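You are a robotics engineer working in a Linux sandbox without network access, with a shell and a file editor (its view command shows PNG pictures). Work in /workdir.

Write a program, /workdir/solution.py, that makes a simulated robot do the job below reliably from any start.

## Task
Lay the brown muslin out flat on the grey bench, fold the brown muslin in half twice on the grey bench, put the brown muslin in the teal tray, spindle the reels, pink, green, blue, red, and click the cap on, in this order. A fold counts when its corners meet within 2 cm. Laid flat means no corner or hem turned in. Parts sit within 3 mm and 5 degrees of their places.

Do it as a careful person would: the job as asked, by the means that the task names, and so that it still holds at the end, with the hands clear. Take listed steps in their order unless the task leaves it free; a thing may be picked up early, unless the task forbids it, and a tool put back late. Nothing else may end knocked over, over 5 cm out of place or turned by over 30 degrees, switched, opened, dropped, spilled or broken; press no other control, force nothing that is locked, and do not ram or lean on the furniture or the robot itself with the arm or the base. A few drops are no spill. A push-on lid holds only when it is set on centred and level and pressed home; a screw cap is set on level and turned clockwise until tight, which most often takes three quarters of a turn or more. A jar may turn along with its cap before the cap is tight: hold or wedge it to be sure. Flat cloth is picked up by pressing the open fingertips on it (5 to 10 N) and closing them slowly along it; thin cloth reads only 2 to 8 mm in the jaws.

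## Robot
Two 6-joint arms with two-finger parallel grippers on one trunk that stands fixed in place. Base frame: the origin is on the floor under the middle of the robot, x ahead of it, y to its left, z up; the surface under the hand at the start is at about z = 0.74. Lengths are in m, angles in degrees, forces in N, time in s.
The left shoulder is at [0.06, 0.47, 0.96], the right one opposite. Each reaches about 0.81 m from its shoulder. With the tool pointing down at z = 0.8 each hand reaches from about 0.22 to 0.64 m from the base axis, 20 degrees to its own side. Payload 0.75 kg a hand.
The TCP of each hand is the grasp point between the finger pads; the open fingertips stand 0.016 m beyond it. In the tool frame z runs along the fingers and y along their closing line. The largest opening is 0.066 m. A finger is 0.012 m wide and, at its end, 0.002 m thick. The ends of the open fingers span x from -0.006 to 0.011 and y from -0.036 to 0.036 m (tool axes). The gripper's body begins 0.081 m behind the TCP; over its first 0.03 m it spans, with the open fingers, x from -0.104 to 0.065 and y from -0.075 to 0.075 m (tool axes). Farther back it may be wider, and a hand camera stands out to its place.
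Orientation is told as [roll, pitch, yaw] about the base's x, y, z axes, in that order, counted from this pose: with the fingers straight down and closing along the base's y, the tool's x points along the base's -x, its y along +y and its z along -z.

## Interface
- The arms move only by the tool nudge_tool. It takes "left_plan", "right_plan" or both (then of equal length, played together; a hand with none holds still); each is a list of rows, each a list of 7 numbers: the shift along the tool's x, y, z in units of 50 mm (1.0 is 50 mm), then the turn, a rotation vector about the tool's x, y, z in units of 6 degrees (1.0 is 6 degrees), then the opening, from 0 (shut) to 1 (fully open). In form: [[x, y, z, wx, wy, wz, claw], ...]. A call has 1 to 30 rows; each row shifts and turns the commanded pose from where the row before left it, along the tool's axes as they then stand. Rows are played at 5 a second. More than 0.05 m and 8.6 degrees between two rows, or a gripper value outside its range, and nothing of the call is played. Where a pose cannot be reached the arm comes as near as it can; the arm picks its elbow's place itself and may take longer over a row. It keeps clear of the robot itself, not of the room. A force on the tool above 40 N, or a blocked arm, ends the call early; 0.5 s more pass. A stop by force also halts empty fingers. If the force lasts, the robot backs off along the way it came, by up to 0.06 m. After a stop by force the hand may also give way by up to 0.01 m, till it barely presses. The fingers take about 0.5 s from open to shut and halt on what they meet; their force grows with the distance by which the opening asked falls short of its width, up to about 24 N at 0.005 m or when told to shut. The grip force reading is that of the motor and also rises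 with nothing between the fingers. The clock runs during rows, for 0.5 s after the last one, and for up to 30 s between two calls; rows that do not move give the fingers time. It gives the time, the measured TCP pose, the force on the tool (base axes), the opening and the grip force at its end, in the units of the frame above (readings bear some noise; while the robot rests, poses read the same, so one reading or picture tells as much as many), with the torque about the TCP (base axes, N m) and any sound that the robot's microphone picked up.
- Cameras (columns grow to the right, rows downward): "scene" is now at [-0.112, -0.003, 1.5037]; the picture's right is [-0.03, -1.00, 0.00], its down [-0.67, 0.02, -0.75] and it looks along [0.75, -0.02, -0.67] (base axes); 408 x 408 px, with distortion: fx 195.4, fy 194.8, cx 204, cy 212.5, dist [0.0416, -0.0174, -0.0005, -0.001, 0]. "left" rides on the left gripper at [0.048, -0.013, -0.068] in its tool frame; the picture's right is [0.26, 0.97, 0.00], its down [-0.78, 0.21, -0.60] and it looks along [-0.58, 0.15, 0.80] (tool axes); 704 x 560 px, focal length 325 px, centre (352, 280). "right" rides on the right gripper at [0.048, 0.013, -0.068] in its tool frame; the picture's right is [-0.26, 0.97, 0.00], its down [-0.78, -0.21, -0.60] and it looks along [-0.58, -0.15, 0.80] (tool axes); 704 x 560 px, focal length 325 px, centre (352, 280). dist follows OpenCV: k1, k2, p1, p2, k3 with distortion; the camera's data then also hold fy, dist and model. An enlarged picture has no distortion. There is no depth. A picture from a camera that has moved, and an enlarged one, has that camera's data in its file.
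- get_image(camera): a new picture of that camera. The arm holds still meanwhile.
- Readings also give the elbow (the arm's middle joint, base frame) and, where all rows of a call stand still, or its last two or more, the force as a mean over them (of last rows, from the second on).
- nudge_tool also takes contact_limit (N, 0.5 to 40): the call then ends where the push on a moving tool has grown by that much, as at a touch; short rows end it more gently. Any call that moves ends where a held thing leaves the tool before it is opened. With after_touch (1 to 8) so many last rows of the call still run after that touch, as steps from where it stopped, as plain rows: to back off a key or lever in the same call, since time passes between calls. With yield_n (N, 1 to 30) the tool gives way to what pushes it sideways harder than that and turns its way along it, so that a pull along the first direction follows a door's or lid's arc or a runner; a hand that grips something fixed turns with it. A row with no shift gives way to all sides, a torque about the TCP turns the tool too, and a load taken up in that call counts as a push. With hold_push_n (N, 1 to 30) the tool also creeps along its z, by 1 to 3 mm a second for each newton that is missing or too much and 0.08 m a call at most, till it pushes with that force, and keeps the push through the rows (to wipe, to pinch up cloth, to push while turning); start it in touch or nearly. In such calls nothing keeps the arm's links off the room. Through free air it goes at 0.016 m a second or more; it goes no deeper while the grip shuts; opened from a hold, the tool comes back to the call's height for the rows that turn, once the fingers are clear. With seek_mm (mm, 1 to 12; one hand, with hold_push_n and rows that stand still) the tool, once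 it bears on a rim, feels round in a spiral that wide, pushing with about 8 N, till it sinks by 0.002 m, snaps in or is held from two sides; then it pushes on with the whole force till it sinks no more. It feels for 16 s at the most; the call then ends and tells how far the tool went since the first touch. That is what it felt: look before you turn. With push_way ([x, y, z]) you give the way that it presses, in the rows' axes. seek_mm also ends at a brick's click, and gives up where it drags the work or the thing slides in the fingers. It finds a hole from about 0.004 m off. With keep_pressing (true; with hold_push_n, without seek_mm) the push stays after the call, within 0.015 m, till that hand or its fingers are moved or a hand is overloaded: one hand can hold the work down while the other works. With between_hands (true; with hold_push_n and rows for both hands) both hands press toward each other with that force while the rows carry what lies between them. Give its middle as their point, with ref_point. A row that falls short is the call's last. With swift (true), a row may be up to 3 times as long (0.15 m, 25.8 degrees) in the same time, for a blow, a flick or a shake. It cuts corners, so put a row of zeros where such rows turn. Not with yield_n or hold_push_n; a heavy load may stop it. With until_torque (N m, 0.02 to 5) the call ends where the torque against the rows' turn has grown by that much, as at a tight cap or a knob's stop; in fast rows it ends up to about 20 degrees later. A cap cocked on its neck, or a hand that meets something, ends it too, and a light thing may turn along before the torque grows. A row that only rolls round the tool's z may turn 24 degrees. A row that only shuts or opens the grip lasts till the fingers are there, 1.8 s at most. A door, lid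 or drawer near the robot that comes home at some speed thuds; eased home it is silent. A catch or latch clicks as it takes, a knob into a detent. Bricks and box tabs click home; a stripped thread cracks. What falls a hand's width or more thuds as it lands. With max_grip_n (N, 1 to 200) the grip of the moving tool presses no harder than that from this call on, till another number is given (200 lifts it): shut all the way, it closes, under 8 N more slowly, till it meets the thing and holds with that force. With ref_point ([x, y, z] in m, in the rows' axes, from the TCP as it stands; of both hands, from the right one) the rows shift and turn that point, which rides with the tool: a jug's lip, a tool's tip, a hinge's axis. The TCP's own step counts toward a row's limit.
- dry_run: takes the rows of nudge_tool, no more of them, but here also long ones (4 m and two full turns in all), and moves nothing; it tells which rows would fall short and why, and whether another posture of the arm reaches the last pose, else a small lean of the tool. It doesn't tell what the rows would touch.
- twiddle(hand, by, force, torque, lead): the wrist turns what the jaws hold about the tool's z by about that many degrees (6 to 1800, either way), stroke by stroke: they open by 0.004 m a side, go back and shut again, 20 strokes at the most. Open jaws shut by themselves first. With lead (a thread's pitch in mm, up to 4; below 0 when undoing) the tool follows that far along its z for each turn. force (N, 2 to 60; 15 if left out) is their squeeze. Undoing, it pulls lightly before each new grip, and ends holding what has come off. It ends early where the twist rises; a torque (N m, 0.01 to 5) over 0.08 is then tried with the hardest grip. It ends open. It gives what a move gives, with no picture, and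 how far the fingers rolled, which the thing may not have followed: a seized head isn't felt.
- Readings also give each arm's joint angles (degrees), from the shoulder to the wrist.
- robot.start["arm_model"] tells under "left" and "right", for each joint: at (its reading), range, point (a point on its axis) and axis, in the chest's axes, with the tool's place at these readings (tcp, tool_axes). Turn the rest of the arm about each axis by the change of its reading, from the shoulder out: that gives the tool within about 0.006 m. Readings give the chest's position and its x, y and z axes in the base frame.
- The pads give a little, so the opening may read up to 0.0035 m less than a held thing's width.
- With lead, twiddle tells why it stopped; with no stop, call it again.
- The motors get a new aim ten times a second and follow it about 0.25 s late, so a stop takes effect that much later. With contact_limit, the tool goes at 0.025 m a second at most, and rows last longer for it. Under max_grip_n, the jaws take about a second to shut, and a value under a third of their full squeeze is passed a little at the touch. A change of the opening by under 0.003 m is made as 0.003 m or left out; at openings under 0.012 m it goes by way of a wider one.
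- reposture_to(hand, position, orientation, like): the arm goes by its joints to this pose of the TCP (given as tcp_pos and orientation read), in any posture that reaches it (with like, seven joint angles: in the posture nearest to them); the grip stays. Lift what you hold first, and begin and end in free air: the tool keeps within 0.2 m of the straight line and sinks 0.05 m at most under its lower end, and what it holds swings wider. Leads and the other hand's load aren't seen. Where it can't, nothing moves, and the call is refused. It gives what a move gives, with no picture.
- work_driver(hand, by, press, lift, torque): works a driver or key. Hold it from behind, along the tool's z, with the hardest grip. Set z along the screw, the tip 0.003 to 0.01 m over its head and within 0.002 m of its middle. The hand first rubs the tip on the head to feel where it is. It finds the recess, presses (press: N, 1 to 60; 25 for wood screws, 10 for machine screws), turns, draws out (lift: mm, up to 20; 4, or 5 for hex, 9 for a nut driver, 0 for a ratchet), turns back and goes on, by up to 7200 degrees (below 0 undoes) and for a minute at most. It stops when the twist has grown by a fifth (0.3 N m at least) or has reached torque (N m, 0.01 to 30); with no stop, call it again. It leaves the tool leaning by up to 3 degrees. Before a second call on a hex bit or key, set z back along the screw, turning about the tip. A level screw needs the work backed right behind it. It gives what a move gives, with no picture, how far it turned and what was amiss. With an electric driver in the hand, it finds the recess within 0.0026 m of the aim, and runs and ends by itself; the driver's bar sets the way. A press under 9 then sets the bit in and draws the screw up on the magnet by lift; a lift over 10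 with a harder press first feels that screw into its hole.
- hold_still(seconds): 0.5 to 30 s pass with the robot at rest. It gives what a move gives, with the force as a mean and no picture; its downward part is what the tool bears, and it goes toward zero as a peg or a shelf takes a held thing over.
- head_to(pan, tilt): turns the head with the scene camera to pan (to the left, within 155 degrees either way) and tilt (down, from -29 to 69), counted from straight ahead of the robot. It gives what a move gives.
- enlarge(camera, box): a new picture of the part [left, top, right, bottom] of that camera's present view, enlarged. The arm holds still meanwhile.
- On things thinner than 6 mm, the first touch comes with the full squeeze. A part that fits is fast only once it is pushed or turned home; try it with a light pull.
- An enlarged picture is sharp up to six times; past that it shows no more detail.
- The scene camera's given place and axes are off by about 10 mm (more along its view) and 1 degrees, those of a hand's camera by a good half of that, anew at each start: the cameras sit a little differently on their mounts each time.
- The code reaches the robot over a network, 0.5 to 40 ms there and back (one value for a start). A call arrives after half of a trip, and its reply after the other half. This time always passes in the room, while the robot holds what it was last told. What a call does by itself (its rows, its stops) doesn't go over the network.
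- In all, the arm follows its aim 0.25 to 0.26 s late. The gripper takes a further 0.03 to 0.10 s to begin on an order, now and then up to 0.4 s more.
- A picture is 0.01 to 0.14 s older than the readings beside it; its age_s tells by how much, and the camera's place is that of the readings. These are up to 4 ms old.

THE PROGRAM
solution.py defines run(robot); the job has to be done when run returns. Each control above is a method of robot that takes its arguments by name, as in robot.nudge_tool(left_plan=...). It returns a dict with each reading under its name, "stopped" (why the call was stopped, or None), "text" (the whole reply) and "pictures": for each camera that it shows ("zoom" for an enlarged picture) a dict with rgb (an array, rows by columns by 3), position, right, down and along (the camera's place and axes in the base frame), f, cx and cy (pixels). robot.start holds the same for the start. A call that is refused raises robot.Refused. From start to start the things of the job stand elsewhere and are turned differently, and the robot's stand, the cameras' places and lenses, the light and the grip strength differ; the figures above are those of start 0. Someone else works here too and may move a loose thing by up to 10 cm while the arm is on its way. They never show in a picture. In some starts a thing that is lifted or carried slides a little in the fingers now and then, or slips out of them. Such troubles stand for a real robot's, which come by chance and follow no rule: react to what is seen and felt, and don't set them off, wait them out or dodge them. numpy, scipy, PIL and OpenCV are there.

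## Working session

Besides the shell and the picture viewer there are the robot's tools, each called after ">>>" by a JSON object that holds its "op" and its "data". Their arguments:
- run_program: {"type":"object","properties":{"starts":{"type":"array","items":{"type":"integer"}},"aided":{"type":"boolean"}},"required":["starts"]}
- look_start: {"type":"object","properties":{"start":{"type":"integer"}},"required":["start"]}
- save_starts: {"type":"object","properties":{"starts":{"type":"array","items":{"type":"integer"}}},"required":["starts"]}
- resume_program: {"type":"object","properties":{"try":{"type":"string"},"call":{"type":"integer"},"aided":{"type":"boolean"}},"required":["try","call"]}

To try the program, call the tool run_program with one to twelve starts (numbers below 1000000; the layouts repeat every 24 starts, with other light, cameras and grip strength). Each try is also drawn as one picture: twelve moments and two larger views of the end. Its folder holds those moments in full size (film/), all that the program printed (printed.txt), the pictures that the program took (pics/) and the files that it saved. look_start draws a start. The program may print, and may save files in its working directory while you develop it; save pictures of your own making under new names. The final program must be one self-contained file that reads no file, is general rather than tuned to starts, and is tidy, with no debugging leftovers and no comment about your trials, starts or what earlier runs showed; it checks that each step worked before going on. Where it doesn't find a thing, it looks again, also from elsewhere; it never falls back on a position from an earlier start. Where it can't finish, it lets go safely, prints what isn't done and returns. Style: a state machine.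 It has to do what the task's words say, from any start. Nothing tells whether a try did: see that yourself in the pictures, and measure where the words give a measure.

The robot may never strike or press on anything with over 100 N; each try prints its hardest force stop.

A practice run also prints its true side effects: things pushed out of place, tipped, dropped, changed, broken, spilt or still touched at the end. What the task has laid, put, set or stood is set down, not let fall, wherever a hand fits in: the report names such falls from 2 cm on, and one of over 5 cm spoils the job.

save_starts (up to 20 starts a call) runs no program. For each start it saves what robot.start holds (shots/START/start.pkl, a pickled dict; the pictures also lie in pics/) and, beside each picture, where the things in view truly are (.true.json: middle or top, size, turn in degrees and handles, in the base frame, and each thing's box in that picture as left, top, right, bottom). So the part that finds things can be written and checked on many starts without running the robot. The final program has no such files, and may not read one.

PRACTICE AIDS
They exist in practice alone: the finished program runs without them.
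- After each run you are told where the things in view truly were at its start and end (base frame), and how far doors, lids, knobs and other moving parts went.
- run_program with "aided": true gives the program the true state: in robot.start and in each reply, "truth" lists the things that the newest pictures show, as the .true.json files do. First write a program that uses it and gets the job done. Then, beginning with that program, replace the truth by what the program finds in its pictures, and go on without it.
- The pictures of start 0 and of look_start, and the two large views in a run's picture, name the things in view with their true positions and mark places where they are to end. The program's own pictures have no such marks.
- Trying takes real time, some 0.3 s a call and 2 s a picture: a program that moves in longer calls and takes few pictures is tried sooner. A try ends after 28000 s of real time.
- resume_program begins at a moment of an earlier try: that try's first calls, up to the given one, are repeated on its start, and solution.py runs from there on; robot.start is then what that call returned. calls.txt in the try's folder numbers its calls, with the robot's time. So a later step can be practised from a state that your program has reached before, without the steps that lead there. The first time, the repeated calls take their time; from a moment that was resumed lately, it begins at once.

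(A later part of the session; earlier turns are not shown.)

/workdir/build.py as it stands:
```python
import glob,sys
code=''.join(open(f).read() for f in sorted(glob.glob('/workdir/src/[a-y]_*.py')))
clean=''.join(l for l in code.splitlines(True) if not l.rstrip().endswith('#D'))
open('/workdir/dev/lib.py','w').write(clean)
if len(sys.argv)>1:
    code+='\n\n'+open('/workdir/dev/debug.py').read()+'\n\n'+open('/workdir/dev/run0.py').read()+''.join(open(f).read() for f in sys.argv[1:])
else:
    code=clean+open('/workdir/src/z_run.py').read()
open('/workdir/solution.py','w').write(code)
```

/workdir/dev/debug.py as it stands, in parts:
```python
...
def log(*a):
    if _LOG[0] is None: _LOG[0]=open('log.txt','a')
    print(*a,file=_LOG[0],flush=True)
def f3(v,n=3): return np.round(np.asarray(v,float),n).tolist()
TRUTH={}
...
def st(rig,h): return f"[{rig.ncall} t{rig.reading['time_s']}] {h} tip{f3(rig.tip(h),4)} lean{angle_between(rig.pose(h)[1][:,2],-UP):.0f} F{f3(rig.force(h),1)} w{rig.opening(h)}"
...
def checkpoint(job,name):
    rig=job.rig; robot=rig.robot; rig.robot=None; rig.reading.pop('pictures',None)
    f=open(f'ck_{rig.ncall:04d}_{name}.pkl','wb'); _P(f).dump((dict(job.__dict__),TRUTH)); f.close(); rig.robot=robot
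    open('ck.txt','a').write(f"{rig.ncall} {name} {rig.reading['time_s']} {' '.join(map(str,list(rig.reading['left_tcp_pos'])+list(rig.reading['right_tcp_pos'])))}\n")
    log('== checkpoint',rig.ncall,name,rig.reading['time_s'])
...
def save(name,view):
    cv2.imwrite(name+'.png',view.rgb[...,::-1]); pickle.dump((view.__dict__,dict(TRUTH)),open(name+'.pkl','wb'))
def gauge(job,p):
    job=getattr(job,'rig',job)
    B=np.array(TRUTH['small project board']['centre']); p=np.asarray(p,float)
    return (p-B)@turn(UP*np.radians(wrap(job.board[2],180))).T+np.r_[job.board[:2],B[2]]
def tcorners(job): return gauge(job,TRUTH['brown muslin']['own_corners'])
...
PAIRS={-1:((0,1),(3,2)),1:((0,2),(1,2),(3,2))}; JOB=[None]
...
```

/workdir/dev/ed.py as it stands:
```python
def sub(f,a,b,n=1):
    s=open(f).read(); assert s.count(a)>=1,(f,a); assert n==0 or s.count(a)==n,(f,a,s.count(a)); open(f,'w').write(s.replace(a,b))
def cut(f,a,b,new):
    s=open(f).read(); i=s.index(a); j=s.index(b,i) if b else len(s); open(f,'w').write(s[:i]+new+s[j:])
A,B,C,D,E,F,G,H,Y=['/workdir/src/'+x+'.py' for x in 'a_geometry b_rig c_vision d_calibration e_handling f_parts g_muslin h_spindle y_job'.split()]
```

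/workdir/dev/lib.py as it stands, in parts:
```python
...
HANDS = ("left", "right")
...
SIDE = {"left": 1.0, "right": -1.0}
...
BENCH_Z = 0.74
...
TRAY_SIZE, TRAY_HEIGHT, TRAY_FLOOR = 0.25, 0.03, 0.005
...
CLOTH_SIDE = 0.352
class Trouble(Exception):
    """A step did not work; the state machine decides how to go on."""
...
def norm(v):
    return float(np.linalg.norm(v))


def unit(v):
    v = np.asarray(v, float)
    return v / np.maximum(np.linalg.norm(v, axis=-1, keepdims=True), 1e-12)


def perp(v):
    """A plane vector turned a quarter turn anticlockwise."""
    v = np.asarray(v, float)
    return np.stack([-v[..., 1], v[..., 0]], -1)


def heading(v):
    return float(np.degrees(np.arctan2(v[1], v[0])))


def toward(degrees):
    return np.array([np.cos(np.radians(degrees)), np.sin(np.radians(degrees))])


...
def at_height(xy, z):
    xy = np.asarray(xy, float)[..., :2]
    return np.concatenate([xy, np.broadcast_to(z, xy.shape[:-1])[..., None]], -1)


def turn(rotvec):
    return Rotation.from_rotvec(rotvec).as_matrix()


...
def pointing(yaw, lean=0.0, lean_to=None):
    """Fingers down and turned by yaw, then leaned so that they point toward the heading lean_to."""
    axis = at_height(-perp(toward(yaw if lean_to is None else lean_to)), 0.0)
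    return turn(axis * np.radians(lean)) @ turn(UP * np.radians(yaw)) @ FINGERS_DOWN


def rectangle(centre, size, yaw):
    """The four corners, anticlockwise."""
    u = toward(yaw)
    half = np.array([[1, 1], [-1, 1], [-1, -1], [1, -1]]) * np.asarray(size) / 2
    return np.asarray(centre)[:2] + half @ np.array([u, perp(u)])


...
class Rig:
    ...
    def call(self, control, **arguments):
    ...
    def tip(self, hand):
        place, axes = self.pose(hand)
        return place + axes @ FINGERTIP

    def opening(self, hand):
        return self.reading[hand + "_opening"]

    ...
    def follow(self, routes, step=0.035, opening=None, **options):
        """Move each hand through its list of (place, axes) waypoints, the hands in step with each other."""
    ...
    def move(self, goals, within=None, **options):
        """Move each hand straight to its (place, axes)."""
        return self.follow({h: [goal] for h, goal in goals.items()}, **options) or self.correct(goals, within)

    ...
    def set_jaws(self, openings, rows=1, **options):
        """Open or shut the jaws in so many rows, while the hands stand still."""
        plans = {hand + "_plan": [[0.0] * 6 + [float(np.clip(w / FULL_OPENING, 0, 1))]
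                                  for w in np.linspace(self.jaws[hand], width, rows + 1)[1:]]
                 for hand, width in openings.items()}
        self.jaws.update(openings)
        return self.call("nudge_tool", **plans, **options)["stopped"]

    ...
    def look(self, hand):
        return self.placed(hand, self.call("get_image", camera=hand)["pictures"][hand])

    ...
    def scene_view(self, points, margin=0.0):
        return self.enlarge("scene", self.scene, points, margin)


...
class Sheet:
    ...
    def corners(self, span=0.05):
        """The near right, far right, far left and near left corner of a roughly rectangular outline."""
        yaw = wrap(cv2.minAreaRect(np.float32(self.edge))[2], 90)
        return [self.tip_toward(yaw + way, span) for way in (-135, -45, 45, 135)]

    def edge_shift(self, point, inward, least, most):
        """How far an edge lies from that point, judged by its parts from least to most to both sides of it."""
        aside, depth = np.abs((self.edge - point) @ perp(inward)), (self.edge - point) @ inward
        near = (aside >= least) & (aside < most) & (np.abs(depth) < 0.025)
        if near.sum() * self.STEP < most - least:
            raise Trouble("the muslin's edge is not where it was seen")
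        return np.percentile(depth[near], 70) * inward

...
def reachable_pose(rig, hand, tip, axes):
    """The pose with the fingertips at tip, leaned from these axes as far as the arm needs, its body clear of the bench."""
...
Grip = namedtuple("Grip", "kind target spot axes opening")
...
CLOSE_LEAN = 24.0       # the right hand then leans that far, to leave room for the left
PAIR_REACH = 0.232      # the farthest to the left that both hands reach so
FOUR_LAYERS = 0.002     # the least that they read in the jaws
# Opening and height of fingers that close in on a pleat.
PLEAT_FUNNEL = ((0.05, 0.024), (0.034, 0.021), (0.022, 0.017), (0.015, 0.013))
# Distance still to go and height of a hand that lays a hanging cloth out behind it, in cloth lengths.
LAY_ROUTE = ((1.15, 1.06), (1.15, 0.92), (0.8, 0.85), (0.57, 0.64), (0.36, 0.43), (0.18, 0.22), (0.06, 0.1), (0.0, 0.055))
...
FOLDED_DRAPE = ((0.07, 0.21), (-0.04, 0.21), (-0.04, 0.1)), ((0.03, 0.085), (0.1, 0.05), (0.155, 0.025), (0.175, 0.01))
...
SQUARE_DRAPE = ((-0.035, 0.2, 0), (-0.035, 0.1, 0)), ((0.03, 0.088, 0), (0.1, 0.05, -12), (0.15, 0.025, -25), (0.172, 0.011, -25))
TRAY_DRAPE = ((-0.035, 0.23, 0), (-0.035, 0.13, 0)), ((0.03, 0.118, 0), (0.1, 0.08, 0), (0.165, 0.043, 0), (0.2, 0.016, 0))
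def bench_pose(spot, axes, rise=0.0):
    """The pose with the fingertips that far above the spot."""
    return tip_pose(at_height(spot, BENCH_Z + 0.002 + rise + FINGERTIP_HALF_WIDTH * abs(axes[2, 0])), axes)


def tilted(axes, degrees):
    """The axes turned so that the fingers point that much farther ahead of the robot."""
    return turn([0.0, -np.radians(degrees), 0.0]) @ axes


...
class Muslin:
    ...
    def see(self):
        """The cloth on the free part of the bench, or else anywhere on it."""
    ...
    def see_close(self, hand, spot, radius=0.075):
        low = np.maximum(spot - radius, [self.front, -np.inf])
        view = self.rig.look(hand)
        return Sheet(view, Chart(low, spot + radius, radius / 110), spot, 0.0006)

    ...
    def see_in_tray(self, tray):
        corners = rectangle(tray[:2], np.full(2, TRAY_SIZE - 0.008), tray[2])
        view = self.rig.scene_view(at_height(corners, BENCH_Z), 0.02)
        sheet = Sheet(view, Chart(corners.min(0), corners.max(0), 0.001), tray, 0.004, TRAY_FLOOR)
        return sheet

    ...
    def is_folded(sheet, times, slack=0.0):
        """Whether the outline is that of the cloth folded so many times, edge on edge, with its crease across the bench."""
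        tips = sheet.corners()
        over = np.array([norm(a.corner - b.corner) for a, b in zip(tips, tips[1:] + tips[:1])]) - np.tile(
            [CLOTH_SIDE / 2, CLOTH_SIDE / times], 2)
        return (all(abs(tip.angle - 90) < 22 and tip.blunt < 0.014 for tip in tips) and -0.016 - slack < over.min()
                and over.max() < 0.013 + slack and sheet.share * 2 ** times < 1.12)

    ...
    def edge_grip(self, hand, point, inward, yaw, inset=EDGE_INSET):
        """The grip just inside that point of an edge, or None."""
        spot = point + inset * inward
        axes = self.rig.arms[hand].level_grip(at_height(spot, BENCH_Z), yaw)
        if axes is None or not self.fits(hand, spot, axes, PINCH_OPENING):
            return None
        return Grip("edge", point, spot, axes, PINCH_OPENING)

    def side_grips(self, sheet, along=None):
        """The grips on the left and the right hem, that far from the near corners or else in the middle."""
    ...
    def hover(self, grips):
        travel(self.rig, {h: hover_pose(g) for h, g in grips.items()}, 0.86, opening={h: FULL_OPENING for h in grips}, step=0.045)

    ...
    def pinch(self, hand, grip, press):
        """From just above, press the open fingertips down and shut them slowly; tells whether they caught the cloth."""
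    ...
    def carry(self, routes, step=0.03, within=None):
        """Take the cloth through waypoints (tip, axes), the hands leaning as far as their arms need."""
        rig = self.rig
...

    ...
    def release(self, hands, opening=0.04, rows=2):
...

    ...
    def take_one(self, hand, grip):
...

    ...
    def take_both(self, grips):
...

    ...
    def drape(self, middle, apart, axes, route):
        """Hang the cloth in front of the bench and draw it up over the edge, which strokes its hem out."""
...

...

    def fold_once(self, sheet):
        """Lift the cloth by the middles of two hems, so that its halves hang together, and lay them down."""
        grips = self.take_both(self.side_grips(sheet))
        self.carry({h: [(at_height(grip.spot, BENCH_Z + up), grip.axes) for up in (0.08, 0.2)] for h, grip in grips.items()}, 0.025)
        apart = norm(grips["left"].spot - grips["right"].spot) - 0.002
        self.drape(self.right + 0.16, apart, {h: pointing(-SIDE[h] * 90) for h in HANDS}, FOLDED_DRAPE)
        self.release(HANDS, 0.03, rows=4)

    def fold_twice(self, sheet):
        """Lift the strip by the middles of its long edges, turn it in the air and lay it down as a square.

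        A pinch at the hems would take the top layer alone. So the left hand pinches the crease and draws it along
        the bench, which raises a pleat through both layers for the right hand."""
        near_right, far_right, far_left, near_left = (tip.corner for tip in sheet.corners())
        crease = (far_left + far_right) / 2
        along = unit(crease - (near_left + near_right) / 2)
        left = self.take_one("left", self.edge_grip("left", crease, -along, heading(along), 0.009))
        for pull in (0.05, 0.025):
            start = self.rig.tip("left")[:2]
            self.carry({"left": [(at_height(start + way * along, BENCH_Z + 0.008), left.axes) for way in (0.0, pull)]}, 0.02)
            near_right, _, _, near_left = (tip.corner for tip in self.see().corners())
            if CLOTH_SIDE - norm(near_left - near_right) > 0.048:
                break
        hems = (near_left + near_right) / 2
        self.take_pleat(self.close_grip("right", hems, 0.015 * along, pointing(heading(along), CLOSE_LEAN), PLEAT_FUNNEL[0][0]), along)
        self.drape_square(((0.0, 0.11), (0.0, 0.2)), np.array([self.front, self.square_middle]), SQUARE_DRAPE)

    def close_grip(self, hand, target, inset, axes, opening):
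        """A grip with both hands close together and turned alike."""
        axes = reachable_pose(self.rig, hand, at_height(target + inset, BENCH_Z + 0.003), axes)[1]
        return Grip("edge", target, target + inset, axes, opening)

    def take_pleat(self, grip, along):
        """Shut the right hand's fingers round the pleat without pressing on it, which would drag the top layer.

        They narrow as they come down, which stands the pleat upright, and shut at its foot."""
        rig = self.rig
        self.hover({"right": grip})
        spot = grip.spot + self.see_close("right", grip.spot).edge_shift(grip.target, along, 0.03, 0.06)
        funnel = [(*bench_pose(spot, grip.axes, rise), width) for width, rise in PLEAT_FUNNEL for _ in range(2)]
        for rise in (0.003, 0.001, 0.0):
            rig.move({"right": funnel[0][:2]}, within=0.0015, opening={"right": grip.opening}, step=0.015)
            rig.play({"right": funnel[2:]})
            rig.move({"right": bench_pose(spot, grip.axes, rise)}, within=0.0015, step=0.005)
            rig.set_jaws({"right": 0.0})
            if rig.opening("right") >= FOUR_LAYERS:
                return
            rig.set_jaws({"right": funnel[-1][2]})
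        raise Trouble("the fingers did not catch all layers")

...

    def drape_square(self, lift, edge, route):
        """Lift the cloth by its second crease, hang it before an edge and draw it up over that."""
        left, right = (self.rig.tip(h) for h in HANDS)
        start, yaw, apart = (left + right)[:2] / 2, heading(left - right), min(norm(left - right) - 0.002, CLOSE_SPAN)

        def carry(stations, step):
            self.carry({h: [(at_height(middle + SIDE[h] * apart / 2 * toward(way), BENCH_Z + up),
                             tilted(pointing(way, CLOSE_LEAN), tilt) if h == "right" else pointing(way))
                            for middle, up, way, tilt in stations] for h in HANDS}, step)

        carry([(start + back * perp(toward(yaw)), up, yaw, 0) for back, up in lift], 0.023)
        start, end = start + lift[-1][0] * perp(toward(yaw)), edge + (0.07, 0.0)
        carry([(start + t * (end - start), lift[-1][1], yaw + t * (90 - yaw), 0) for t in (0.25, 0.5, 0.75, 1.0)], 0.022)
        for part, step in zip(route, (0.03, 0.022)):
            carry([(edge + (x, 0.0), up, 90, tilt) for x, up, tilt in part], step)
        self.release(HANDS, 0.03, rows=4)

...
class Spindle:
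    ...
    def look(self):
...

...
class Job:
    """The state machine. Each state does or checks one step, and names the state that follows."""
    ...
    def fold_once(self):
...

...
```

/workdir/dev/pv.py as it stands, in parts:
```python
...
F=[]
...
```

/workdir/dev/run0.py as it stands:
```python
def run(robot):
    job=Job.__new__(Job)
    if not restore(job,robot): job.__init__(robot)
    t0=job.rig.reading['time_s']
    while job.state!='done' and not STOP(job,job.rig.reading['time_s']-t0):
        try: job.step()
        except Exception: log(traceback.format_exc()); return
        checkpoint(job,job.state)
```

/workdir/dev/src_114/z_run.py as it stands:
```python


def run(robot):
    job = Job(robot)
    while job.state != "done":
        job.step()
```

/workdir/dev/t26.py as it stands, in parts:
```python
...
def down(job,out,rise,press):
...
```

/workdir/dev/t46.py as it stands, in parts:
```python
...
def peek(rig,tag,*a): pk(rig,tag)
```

```bash
cd /workdir; cp -r src /tmp/src_145; cat > /tmp/e1.py <<'E'
exec(open('/workdir/dev/ed.py').read())
cut(G,'    def fold_once(self, sheet):','    def close_grip(','''    def fold_once(self, sheet):
        """Lift the cloth by the middles of two hems, so that its halves hang together, and lay them down."""
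        self.drape_strip(self.take_both(self.side_grips(sheet)))

    def smooth_strip(self, sheet):
        """Lift the cloth by the ends of its first crease and lay it down anew."""
        _, far_right, far_left, _ = (tip.corner for tip in sheet.corners())
        along = unit(far_left - far_right)
        self.drape_strip(self.take_crease({
            hand: self.close_grip(hand, end, 0.006 * perp(along) - SIDE[hand] * 0.016 * along,
                                  tilted(pointing(heading(-SIDE[hand] * along)), -10), 0.03)
            for hand, end in (("left", far_left), ("right", far_right))}))

    def drape_strip(self, grips):
        checkpoint(JOB[0], 'gripped')  #D
        self.carry({h: [(at_height(grip.spot, BENCH_Z + up), grip.axes) for up in (0.08, 0.2)] for h, grip in grips.items()}, 0.025)
        peek(self.rig, 'lifted')  #D
        apart = min(norm(grips["left"].spot - grips["right"].spot) - 0.002, CLOTH_SIDE - 0.026)
        hang, draw = FOLDED_DRAPE
        draw += ((draw[-1][0] + max(STRIP_WITHIN_REACH - self.front, 0.001), draw[-1][1]),)
        self.drape(self.right + 0.16, apart, {h: pointing(-SIDE[h] * 90) for h in HANDS}, (hang, draw))
        self.release(HANDS, 0.03, rows=4)
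        peek(self.rig, 'once')  #D

    def fold_twice(self, sheet):
        """Lift the strip by the middles of its long edges, turn it in the air and lay it down as a square.

        A pinch at the hems would take the top layer alone. So the left hand pinches the crease and draws it along
        the bench, which raises a pleat through both layers. The right fingers go along just above the cloth,
        so that the pleat can rise only between them."""
        rig = self.rig
        near_right, far_right, far_left, near_left = (tip.corner for tip in sheet.corners())
        crease, hems = (far_left + far_right) / 2, (near_left + near_right) / 2
        along = unit(crease - hems)
        left = self.take_one("left", self.edge_grip("left", crease, -along, heading(along), 0.009))
        self.carry({"left": [(at_height(left.spot, BENCH_Z + 0.008), left.axes)]})
        near_right, _, _, near_left = (tip.corner for tip in self.see().corners())
        log('  pleat', f3(CLOTH_SIDE - norm(near_left - near_right)), f3(((near_left + near_right) / 2 - hems) * 1000, 0))  #D
        right = self.close_grip("right", (near_left + near_right) / 2, 0.015 * along, pointing(heading(along), CLOSE_LEAN), V['w0'])
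        self.hover({"right": right})
        spot = right.spot + self.see_close("right", right.spot).edge_shift(right.target, along, 0.02, 0.05)
        rig.move({"right": bench_pose(spot, right.axes, 0.015)}, within=0.0015, opening={"right": right.opening}, step=0.015)
        rig.move({"right": bench_pose(spot, right.axes, V['rise'])}, within=0.0015, step=0.005)
        log('  guide', f3(spot), st(rig, "right")); save(f'g{rig.ncall:03d}', rig.look("right"))  #D
        start = rig.tip("left")[:2]
        for pull, width in V['steps']:
            rig.follow({"left": [bench_pose(start + pull * along, left.axes, 0.006)],
                        "right": [bench_pose(spot + V['lag'] * pull * along, right.axes, V['rise'])]}, step=0.01, opening={"right": width})
            log('  guide', f3(spot + V['lag'] * pull * along), st(rig, "right")); save(f'g{rig.ncall:03d}', rig.look("right"))  #D
        rig.move({"right": bench_pose(spot + V['lag'] * pull * along, right.axes, 0.003)}, within=0.0015, step=0.005)
        rig.set_jaws({"right": 0.0})
        log('  shut', st(rig, "right")); save(f'g{rig.ncall:03d}', rig.look("right"))  #D
        if not FOUR_LAYERS <= rig.opening("right") < 0.008:
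            raise Trouble("the fingers did not catch all layers")
        peek(self.rig, 'ridge')  #D
        checkpoint(JOB[0], 'gripped2')  #D
        self.drape_square(((0.0, 0.11), (0.0, 0.2)), np.array([self.front, self.square_middle]), SQUARE_DRAPE)

''')
cut(G,'    def take_pleat(','    def drape_square(','''    def take_crease(self, grips):
        """Take a crease by its ends. The hands are tilted, so that one finger scoops it off the bench before the other
        touches the top layer."""
        along = unit(grips["left"].target - grips["right"].target)
        inward = perp(along)
        self.hover(grips)
        for hand, grip in grips.items():
            for _ in range(3):
                near, aside = self.see_close(hand, grip.target), -SIDE[hand] * along
                shift = (near.edge_shift(grip.target + 0.025 * aside, inward, 0.0, 0.02)
                         + near.edge_shift(grip.target + 0.03 * inward, aside, 0.0, 0.02))
                grips[hand] = grip = grip._replace(target=grip.target + shift, spot=grip.spot + shift)
                if self.pinch(hand, grip, 4.0):
                    break
            else:
                raise Trouble("the fingers did not catch the crease")
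            peek(self.rig, hand, PAIRS[1])  #D
        return grips

    def lay_in_tray(self, sheet, tray):
        """Lift the square by the ends of its crease and lay it in the tray, which stands beside it."""
        _, far_right, far_left, _ = (tip.corner for tip in sheet.corners())
        along = unit(far_left - far_right)
        inward, yaw = perp(along), heading(along)
        self.take_crease({"left": self.close_grip("left", far_left, 0.006 * inward - 0.022 * along, tilted(pointing(yaw), -10), 0.03),
                          "right": self.close_grip("right", far_right, 0.011 * inward + 0.016 * along,
                                                   tilted(pointing(yaw, CLOSE_LEAN + 2), -25), 0.034)})
        checkpoint(JOB[0], 'gripped3')  #D
        wall = np.array([tray[0] - TRAY_SIZE / 2, min(tray[1] - 0.015, PAIR_REACH)])
        self.drape_square(((0.01, 0.05), (0.05, 0.13), (0.1, 0.23)), wall, TRAY_DRAPE)

''')
cut(G,'# Opening and height of fingers that close in','# Distance still to go','')
sub(G,'FOUR_LAYERS = ','STRIP_WITHIN_REACH = 0.272   # the right hand so reaches the hems from this x on\nFOUR_LAYERS = ')
E
python /tmp/e1.py; cat > dev/t48.py <<'E'
V=dict(w0=0.036,rise=0.006,lag=0.85,steps=((0.02,0.036),(0.04,0.026),(0.055,0.016)))
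def STOP(job,t): return job.state!='fold_twice' or t>5
def _ft(self):
    sheet=self.muslin.see()
    if sheet.edge[:,0].min()<0.27:
        self.muslin.smooth_strip(sheet); checkpoint(self,'fold_twice'); sheet=self.muslin.see()
    self.muslin.is_folded(sheet,1)
    self.muslin.fold_twice(sheet); self.muslin.is_folded(self.muslin.see(),2)
    return 'fetch_tray'
Job.fold_twice=_ft
E
python build.py dev/t48.py
```

```text
(no output)
```

>>> {"op": "resume_program", "data": {"try": "115_start12", "call": 312, "aided": true}}

```text
start 12: the program ran to its end; ended at 585 s after 71 calls; force stops 0; side effects: ck tray was pushed out of place; picture: runs/146_start12/film.png
truly, at the start (base frame, m): brown muslin middle [0.494, 0.033, 0.765], its own corners [[0.455, 0.028, 0.743], [0.511, -0.055, 0.751], [0.499, 0.109, 0.772], [0.479, 0.162, 0.741]], 17% lying open; grey bench top [0.63, 0.085, 0.74], turned -90.0 degrees; tray top [0.469, 0.299, 0.745], turned -88.0 degrees; pink lace reel middle [0.295, -0.105, 0.756], turned 167.0 degrees; green lace reel middle [0.37, -0.334, 0.756], turned 179.0 degrees; blue lace reel middle [0.344, -0.193, 0.76], turned -66.0 degrees; red lace reel middle [0.32, -0.268, 0.76], turned -90.0 degrees; wooden end cap middle [0.37, -0.09, 0.749], turned -159.0 degrees; small project board middle [0.42, -0.22, 0.744], turned -90.0 degrees; reel spindle middle [0.51, -0.195, 0.805], turned -90.0 degrees; teal tray middle [0.469, 0.299, 0.755], turned -88.0 degrees
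truly, at the end (base frame, m): brown muslin middle [0.423, 0.102, 0.743], its own corners [[0.347, -0.063, 0.748], [0.359, -0.064, 0.741], [0.326, 0.252, 0.748], [0.326, 0.259, 0.741]], 46% lying open; grey bench top [0.63, 0.085, 0.74], turned -90.0 degrees; tray top [0.367, 0.623, 0.745], turned -90.0 degrees; pink lace reel middle [0.295, -0.105, 0.756], turned 167.0 degrees; green lace reel middle [0.37, -0.334, 0.756], turned 179.0 degrees; blue lace reel middle [0.344, -0.193, 0.76], turned -66.0 degrees; red lace reel middle [0.32, -0.268, 0.76], turned -90.0 degrees; wooden end cap middle [0.37, -0.09, 0.749], turned -159.0 degrees; teal tray middle [0.367, 0.623, 0.755], turned -90.0 degrees; small project board middle [0.42, -0.22, 0.744], turned -90.0 degrees; reel spindle middle [0.51, -0.195, 0.805], turned -90.0 degrees; yellow t-shirt middle [0.593, 0.6, 0.772], its own corners (two of the hem, then the upper outer ends) [[0.514, 0.595, 0.741], [0.586, 0.603, 0.741], [0.642, 0.501, 0.741], [0.538, 0.676, 0.741]], the middle of its top edge [0.677, 0.577, 0.745], 20% lying open
```

```bash
cd /workdir; cut -c1-200 runs/146_start12/log.txt; python dev/pv.py 146_start12
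```

```text
restore /workdir/runs/115_start12/ck_0312_fold_twice.pkl 0.0011
s313 share 0.5 (0.237,-0.070 a94 c1.1 b3.1) (0.403,-0.070 a97 c1.4 b3.0) (0.421,0.278 a85 c1.0 b0.0) (0.242,0.281 a96 c0.7 b0.0)
     true [[0.238, -0.07, 0.745], [0.245, -0.07, 0.744], [0.241, 0.28, 0.747], [0.242, 0.282, 0.741]] open 0.49 top 0.755
  pressed edge [0.406, 0.26] yaw -93 [319 t513.1] left tip[0.4048, 0.261, 0.7464] lean10 F[2.4, -1.3, 9.6] w0.0294
  shut [321 t516.6] left tip[0.4006, 0.2619, 0.7582] lean11 F[0.3, 0.0, -1.9] w0.0019
   left [-6.0, -351.0, -2.0] [1.0, -351.0, -3.0] [0.0, 2.0, -6.0] low [0.244, 0.281] [0.244, 0.281] [0.244, 0.281] top 0.769
  pressed edge [0.397, -0.055] yaw 87 [329 t521.7] right tip[0.3984, -0.0557, 0.745] lean9 F[0.2, 0.2, 6.1] w0.0299
  shut [331 t526.0] right tip[0.4012, -0.0538, 0.7593] lean9 F[2.8, 4.2, -2.5] w0.0018
   right [-2.0, -353.0, -1.0] [6.0, -353.0, -3.0] [0.0, 2.0, -6.0] low [0.246, 0.278] [0.246, 0.278] [0.246, 0.278] top 0.771
== checkpoint 333 gripped 526.0
   lifted [3.0, 3.0, -29.0] [9.0, 4.0, -1.0] low [0.369, -0.075] [0.388, 0.271] top 0.954
   once [-13.0, 2.0, 7.0] [2.0, 5.0, -7.0] low [0.298, -0.073] [0.283, 0.278] top 0.756
== checkpoint 341 fold_twice 542.8
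s342 share 0.51 (0.282,-0.072 a95 c1.7 b4.7) (0.448,-0.068 a103 c1.9 b2.3) (0.463,0.281 a84 c0.7 b2.0) (0.284,0.281 a95 c0.7 b0.0)
     true [[0.285, -0.071, 0.748], [0.298, -0.073, 0.741], [0.283, 0.278, 0.748], [0.285, 0.283, 0.741]] open 0.5 top 0.756
   folded 1 [-10.0, -3.0, 3.0, 0.0] 1.01
  pressed edge [0.444, 0.106] yaw 1 [349 t551.2] left tip[0.4435, 0.1061, 0.7447] lean0 F[-0.9, -0.8, 8.6] w0.0416
  shut [351 t555.6] left tip[0.4426, 0.1073, 0.7645] lean0 F[0.6, 0.4, -2.9] w0.0018
s354 share 0.48 (0.306,-0.069 a96 c1.4 b4.6) (0.478,-0.047 a100 c1.9 b2.9) (0.479,0.265 a84 c0.6 b0.0) (0.299,0.273 a95 c0.7 b0.0)
     true [[0.308, -0.069, 0.748], [0.321, -0.07, 0.741], [0.298, 0.269, 0.748], [0.298, 0.275, 0.741]] open 0.46 top 0.771
  pleat 0.009 [19.0, -3.0]
  guide [0.303, 0.102] [365 t568.1] right tip[0.3033, 0.1011, 0.75] lean25 F[-1.6, -3.8, 1.3] w0.0355
  guide [0.32, 0.102] [367 t569.5] right tip[0.3206, 0.1007, 0.7482] lean25 F[-2.4, -5.2, 1.2] w0.0355
   REACH right -1.4 [0.334, 0.102, 0.765]
  guide [0.337, 0.102] [369 t570.9] right tip[0.3381, 0.1008, 0.748] lean25 F[-1.9, -6.8, 1.7] w0.0256
   REACH right -3.8 [0.347, 0.102, 0.765]
  guide [0.35, 0.102] [371 t572.3] right tip[0.3505, 0.0999, 0.7473] lean25 F[1.9, 3.4, 7.5] w0.0158
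   REACH right -4.2 [0.347, 0.102, 0.762]
   REACH right -4.2 [0.347, 0.102, 0.762]
   REACH right -4.2 [0.347, 0.102, 0.762]
   REACH right -4.2 [0.347, 0.102, 0.762]
   REACH right -4.2 [0.347, 0.102, 0.762]
  shut [378 t577.7] right tip[0.3511, 0.1005, 0.7472] lean26 F[0.9, 4.1, 5.0] w0.0086
TROUBLE fold_twice the fingers did not catch all layers
   REACH right -1.7 [0.347, 0.1, 0.771]
== checkpoint 383 spread 585.0
```

View /workdir/view/a.png

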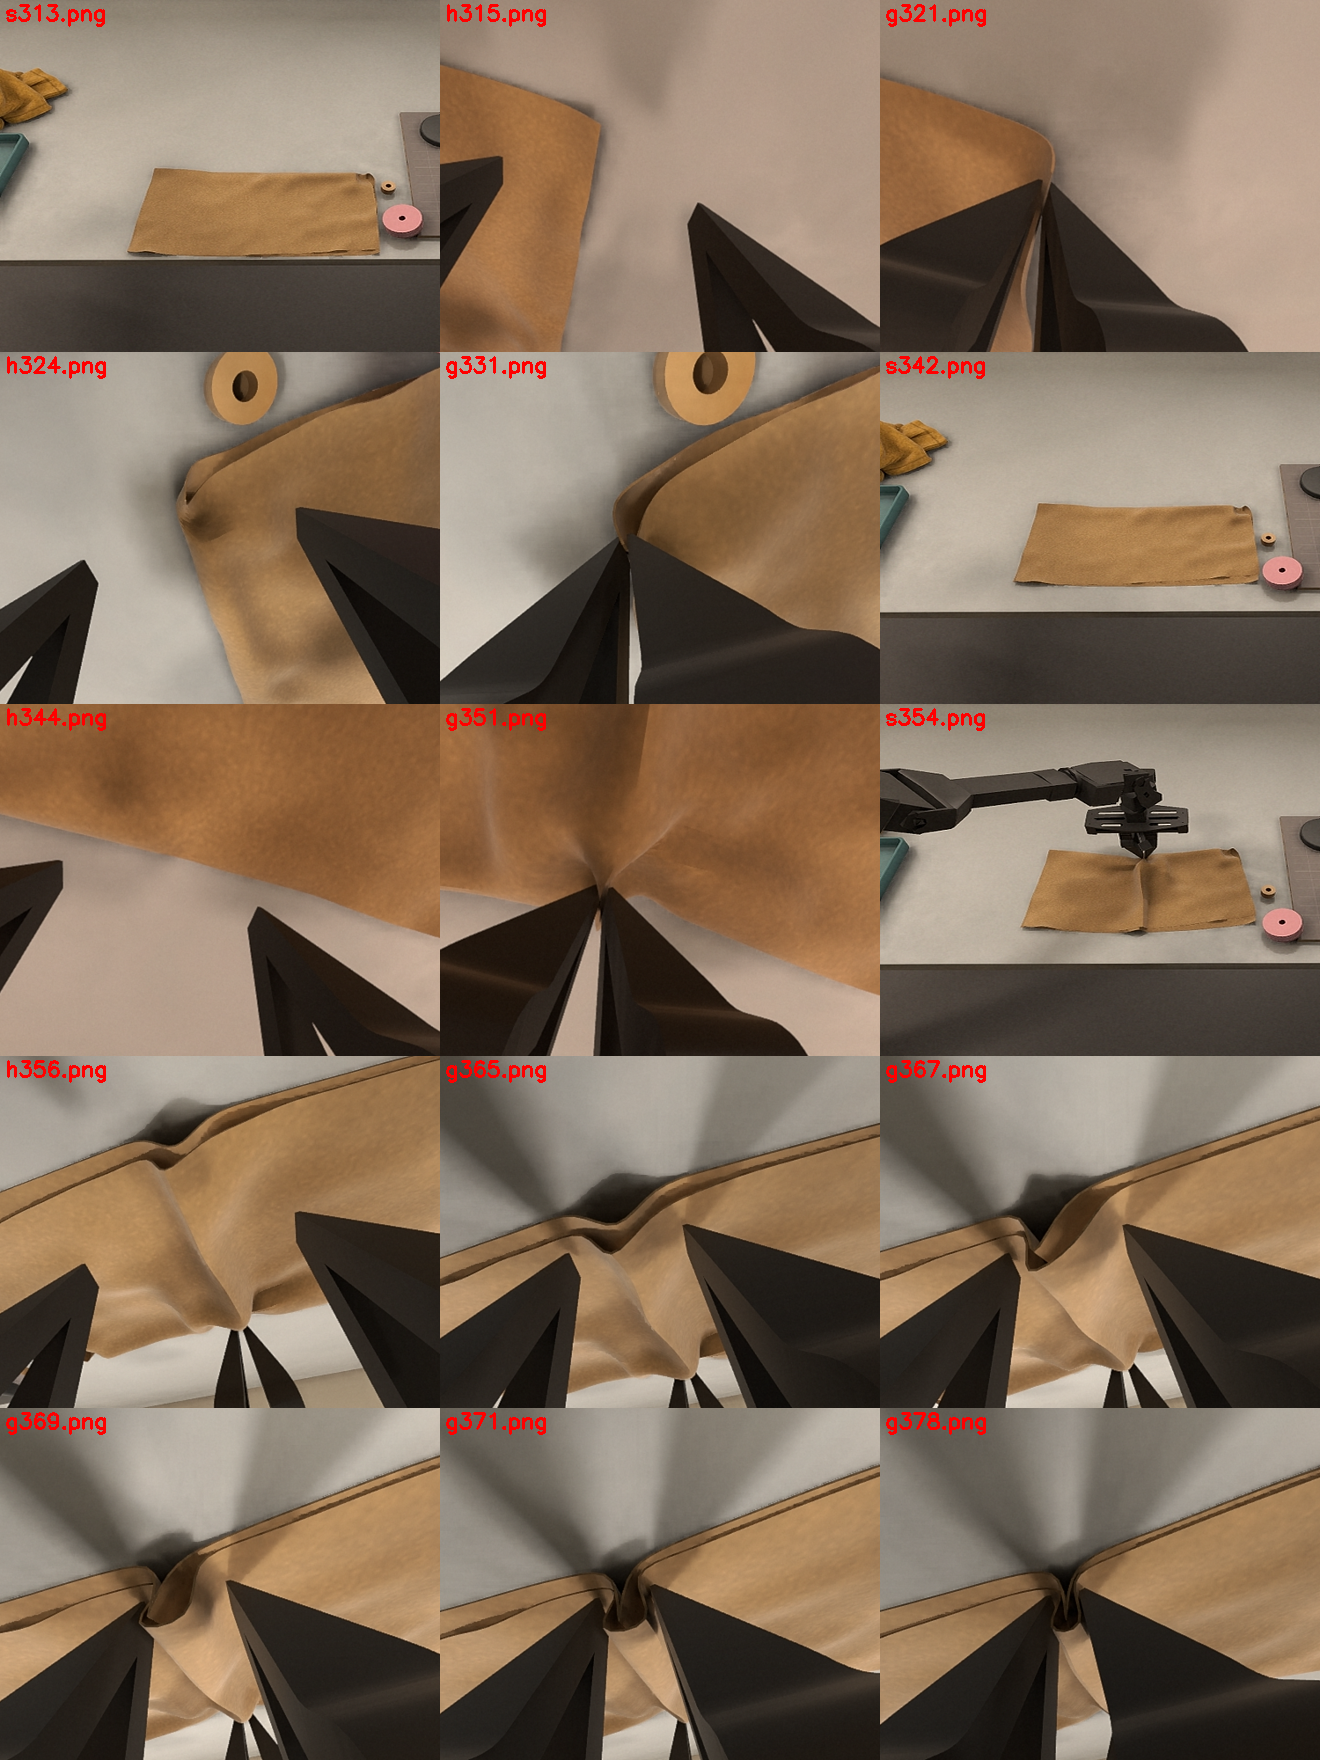

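```bash
cd /workdir; cat > /tmp/e2.py <<'E'
exec(open('/workdir/dev/ed.py').read())
cut(G,'    def fold_twice(self, sheet):','    def close_grip(','''    def fold_twice(self, sheet):
        """Lift the strip by the middles of its long edges, turn it in the air and lay it down as a square.

        A pinch at the hems would take the top layer alone. So the left hand pinches the crease and draws it along
        the bench, which raises a pleat through both layers. The right fingers go along just above the cloth and
        close in, so that the pleat can rise only between them."""
        rig = self.rig
        near_right, far_right, far_left, near_left = (tip.corner for tip in sheet.corners())
        crease, hems = (far_left + far_right) / 2, (near_left + near_right) / 2
        along = unit(crease - hems)
        left = self.take_one("left", self.edge_grip("left", crease, -along, heading(along), 0.009))
        self.carry({"left": [(at_height(left.spot, BENCH_Z + 0.008), left.axes)]})
        near_right, _, _, near_left = (tip.corner for tip in self.see().corners())
        log('  pleat', f3(CLOTH_SIDE - norm(near_left - near_right)), f3(((near_left + near_right) / 2 - hems) * 1000, 0))  #D
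        hems += perp(along) * (perp(along) @ ((near_left + near_right) / 2 - hems))
        right = self.close_grip("right", hems, 0.015 * along, pointing(heading(along), CLOSE_LEAN), PLEAT_GUIDE[0][1])
        self.hover({"right": right})
        spot = right.spot + self.see_close("right", right.spot).edge_shift(hems, along, 0.02, 0.05)
        for rise, step in ((0.018, 0.015), (0.008, 0.005)):
            rig.move({"right": bench_pose(spot, right.axes, rise)}, within=0.002, opening={"right": right.opening}, step=step)
        log('  guide', f3(spot), st(rig, "right")); save(f'g{rig.ncall:03d}', rig.look("right"))  #D
        for pull, opening, rise in PLEAT_GUIDE:
            axes = reachable_pose(rig, "right", at_height(spot + 0.85 * pull * along, BENCH_Z + 0.003), right.axes)[1]
            rig.move({"left": bench_pose(left.spot + pull * along, left.axes, 0.006),
                      "right": bench_pose(spot + 0.85 * pull * along, axes, rise)}, step=0.01, opening={"right": opening})
            log('  guide', f3(spot + 0.85 * pull * along), st(rig, "right")); save(f'g{rig.ncall:03d}', rig.look("right"))  #D
        rig.set_jaws({"right": 0.0})
        log('  shut', st(rig, "right")); save(f'g{rig.ncall:03d}', rig.look("right"))  #D
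        if rig.opening("right") < FOUR_LAYERS:
            raise Trouble("the fingers did not catch all layers")
        peek(self.rig, 'ridge')  #D
        checkpoint(JOB[0], 'gripped2')  #D
        self.drape_square(((0.0, 0.11), (0.0, 0.2)), np.array([self.front, self.square_middle]), SQUARE_DRAPE)

''')
sub(G,'# Distance still to go','''# How far the strip has been drawn, and the opening and height of the fingers that guide its pleat.
PLEAT_GUIDE = ((0.02, 0.036, 0.008), (0.04, 0.026, 0.008), (0.055, 0.016, 0.007), (0.055, 0.016, 0.004))
# Distance still to go''')
sub(G,'STRIP_WITHIN_REACH = 0.272   # the right hand so reaches the hems from this x on','STRIP_WITHIN_REACH = 0.267      # the least x at which the right hand so reaches the hems')
E
python /tmp/e2.py; cat > dev/t49.py <<'E'
def STOP(job,t): return job.state not in ('fold_twice','fetch_tray') or t>130
def pk(rig,tag):
    rig.call('get_image',camera='scene'); c=tcorners(rig); log('>>',tag,*[f3((c[i]-c[2])*1000,0) for i in (0,1,3)],f3(c[2]),'top',TRUTH['brown muslin']['top_z'],'open',TRUTH['brown muslin']['lies_open'],'tray',f3(gauge(rig,TRUTH['teal tray']['centre'])))
def look(self,tag):
    rig=self.rig; save(f's{rig.ncall:03d}',rig.scene_view(at_height(rectangle(rig.tip('left')[:2],(0.45,0.45),0),BENCH_Z+0.1))); pk(rig,tag)
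def one_hand(self,sheet,tray):
    rig=self.rig
    near_right, far_right, far_left, near_left = (tip.corner for tip in sheet.corners())
    out=unit(far_left-near_right); yaw=heading(out)-90
    a=pointing(yaw); a=turn(np.radians(10)*at_height(perp(out),0))@a
    log(f3(a[:,2]),f3(out))
    grip=Grip('edge',far_left,far_left-0.014*out,a,0.04)
    self.hover({'left':grip})
    near=self.see_close('left',grip.target); along=unit(far_left-far_right); inward=perp(along)
    shift=near.edge_shift(grip.target-0.025*along,inward,0.0,0.02)+near.edge_shift(grip.target+0.03*inward,-along,0.0,0.02)
    grip=grip._replace(target=grip.target+shift,spot=grip.spot+shift)
    self.pinch('left',grip,4.0); pk(rig,'pinched')
    ax=pointing(-45)
    self.carry({'left':[(at_height(grip.spot-b*out,BENCH_Z+u),ax) for b,u in ((0.01,0.05),(0.06,0.16),(0.13,0.29))]},0.025); look(self,'lifted')
    d=toward(45); corner=tray[:2]-TRAY_SIZE/2
    self.carry({'left':[(at_height(corner+s*d,BENCH_Z+u),ax) for s,u in ((-0.04,0.3),(-0.03,0.2))]},0.03); look(self,'hung')
    self.carry({'left':[(at_height(corner+s*d,BENCH_Z+u),ax) for s,u in ((0.07,0.17),(0.17,0.1))]},0.023); look(self,'half')
    self.carry({'left':[(at_height(corner+s*d,BENCH_Z+u),ax) for s,u in ((0.24,0.05),(0.285,0.02))]},0.023); look(self,'down')
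    self.release(['left'],0.025,rows=4); pk(rig,'laid')
    self.is_folded(self.see_in_tray(tray),2)
def _f(self):
    sheet=self.muslin.see(); self.muslin.is_folded(sheet,2); one_hand(self.muslin,sheet,self.tray); return 'check_tray'
Job.fetch_tray=_f
E
python build.py dev/t49.py
```

```text
(no output)
```

>>> {"op": "resume_program", "data": {"try": "146_start12", "call": 341, "aided": true}}

```text
start 12: the program ran to its end; ended at 575 s after 37 calls; force stops 0; side effects: ck tray was pushed out of place; ck muslin is still touched; picture: runs/147_start12/film.png
truly, at the start (base frame, m): brown muslin middle [0.494, 0.033, 0.765], its own corners [[0.455, 0.028, 0.743], [0.511, -0.055, 0.751], [0.499, 0.109, 0.772], [0.479, 0.162, 0.741]], 17% lying open; grey bench top [0.63, 0.085, 0.74], turned -90.0 degrees; tray top [0.469, 0.299, 0.745], turned -88.0 degrees; pink lace reel middle [0.295, -0.105, 0.756], turned 167.0 degrees; green lace reel middle [0.37, -0.334, 0.756], turned 179.0 degrees; blue lace reel middle [0.344, -0.193, 0.76], turned -66.0 degrees; red lace reel middle [0.32, -0.268, 0.76], turned -90.0 degrees; wooden end cap middle [0.37, -0.09, 0.749], turned -159.0 degrees; small project board middle [0.42, -0.22, 0.744], turned -90.0 degrees; reel spindle middle [0.51, -0.195, 0.805], turned -90.0 degrees; teal tray middle [0.469, 0.299, 0.755], turned -88.0 degrees
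truly, at the end (base frame, m): brown muslin middle [0.423, 0.103, 0.743], its own corners [[0.346, -0.058, 0.748], [0.359, -0.06, 0.741], [0.326, 0.249, 0.748], [0.326, 0.255, 0.741]], 45% lying open; pink lace reel middle [0.295, -0.105, 0.756], turned 167.0 degrees; wooden end cap middle [0.37, -0.09, 0.749], turned -159.0 degrees; reel spindle middle [0.51, -0.195, 0.805], turned -90.0 degrees; small project board middle [0.42, -0.22, 0.744], turned -90.0 degrees
```

```bash
cd /workdir; cut -c1-200 runs/147_start12/log.txt; python dev/pv.py 147_start12:355-999
```

```text
restore /workdir/runs/146_start12/ck_0341_fold_twice.pkl 0.0002
s342 share 0.51 (0.282,-0.072 a95 c1.8 b4.9) (0.448,-0.068 a103 c1.9 b2.3) (0.463,0.281 a84 c1.0 b2.1) (0.285,0.281 a95 c0.8 b0.0)
     true [[0.285, -0.071, 0.748], [0.298, -0.073, 0.741], [0.283, 0.278, 0.748], [0.285, 0.283, 0.741]] open 0.5 top 0.756
   folded 1 [-10.0, -3.0, 3.0, 1.0] 1.01
  pressed edge [0.444, 0.106] yaw 1 [350 t552.3] left tip[0.4457, 0.1053, 0.7445] lean1 F[2.4, -2.9, 11.4] w0.0418
  shut [352 t555.9] left tip[0.444, 0.1054, 0.7621] lean0 F[-0.1, 0.3, -1.4] w0.0019
s355 share 0.48 (0.302,-0.071 a93 c2.1 b5.3) (0.475,-0.049 a101 c1.7 b2.6) (0.481,0.262 a83 c0.7 b0.0) (0.300,0.272 a95 c0.8 b0.0)
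     true [[0.305, -0.069, 0.748], [0.318, -0.07, 0.741], [0.3, 0.27, 0.747], [0.3, 0.275, 0.741]] open 0.46 top 0.77
  pleat 0.009 [18.0, -4.0]
  guide [0.303, 0.101] [366 t568.5] right tip[0.3041, 0.1007, 0.7532] lean25 F[2.1, 5.5, -1.4] w0.0355
  guide [0.32, 0.101] [368 t569.9] right tip[0.318, 0.1, 0.748] lean25 F[-2.7, -6.6, 3.0] w0.0355
  guide [0.337, 0.101] [370 t571.3] right tip[0.3378, 0.0996, 0.7492] lean27 F[2.6, 7.5, -1.9] w0.0256
  guide [0.35, 0.101] [372 t572.6] right tip[0.3494, 0.1007, 0.7523] lean27 F[-2.1, -5.2, 1.3] w0.0157
  guide [0.35, 0.101] [374 t573.4] right tip[0.3507, 0.1036, 0.7491] lean27 F[-1.9, -7.0, 1.4] w0.0157
  shut [376 t574.9] right tip[0.3515, 0.1042, 0.7494] lean27 F[-1.1, -1.8, 1.4] w0.009
   ridge [-13.0, 2.0, 7.0] [0.0, 6.0, -7.0] low [0.357, -0.061] [0.324, 0.248] top 0.763
== checkpoint 378 gripped2 574.9
Traceback (most recent call last):
  File "solution.py", line 2584, in run
    try: job.step()
         ~~~~~~~~^^
  File "solution.py", line 2324, in step
    self.state = getattr(self, state)()
                 ~~~~~~~~~~~~~~~~~~~~^^
  File "solution.py", line 2411, in fold_twice
    self.muslin.fold_twice(sheet)
    ~~~~~~~~~~~~~~~~~~~~~~^^^^^^^
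  File "solution.py", line 1804, in fold_twice
    self.drape_square(((0.0, 0.11), (0.0, 0.2)), np.array([self.front, self.square_middle]), SQUARE_DRAPE)
                                                                       ^^^^^^^^^^^^^^^^^^
AttributeError: 'Muslin' object has no attribute 'square_middle'
```

View /workdir/view/a.png

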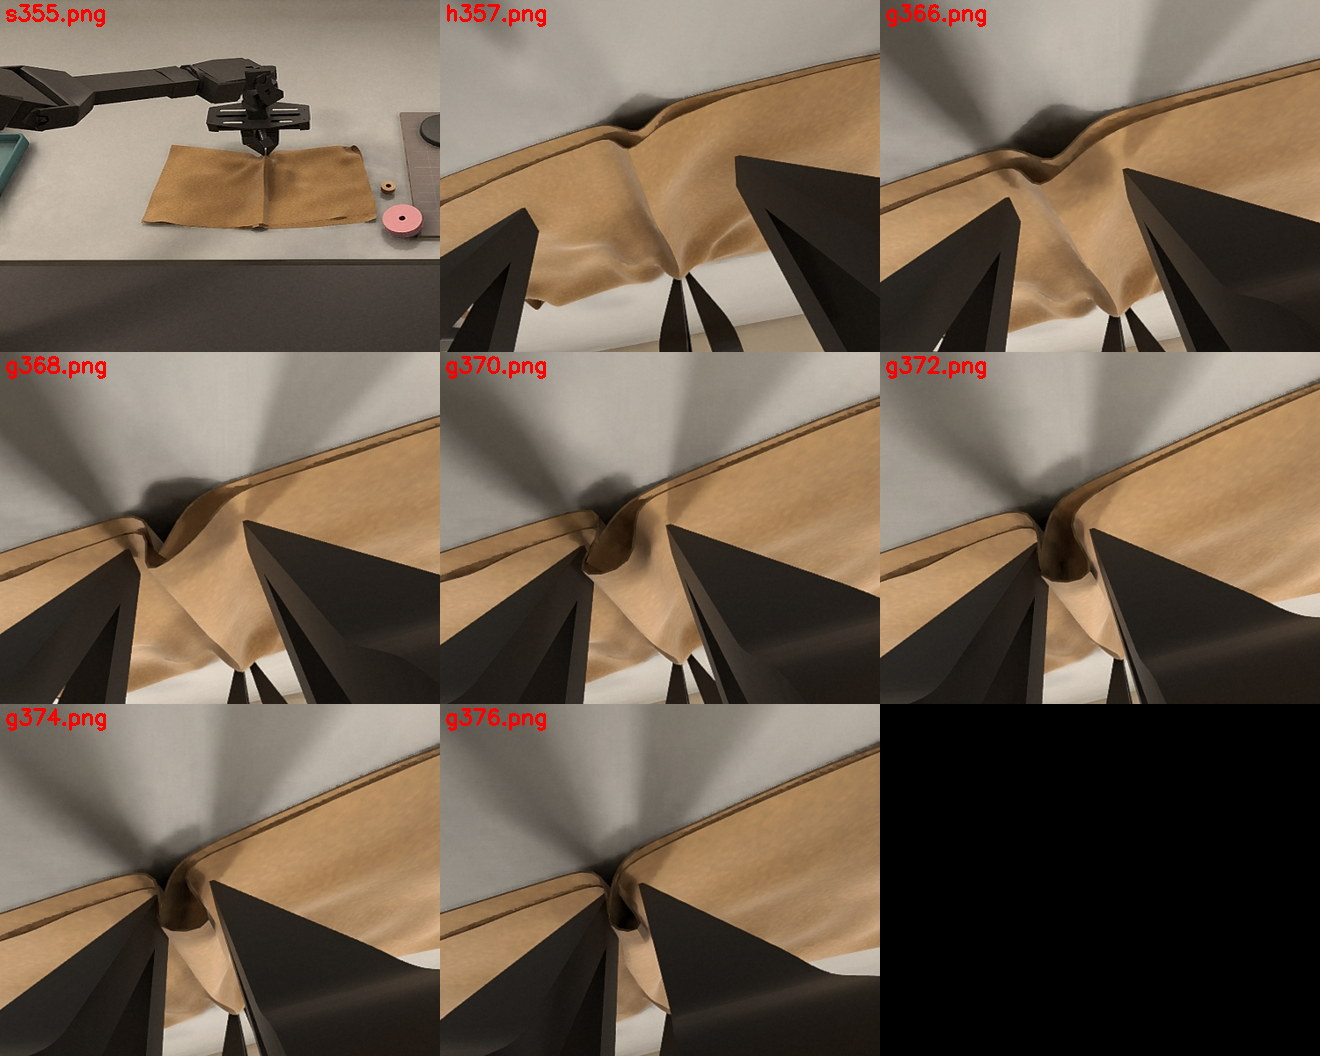

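```bash
cd /workdir; cat >> dev/t49.py <<'E'
def _g(self):
    m=self.muslin; m.square_middle=min(m.right+0.088,0.03)
    m.drape_square(((0.0, 0.11), (0.0, 0.2)), np.array([m.front, m.square_middle]), SQUARE_DRAPE); return 'fetch_tray'
Job.fold_twice=_g
E
python build.py dev/t49.py
```

```text
(no output)
```

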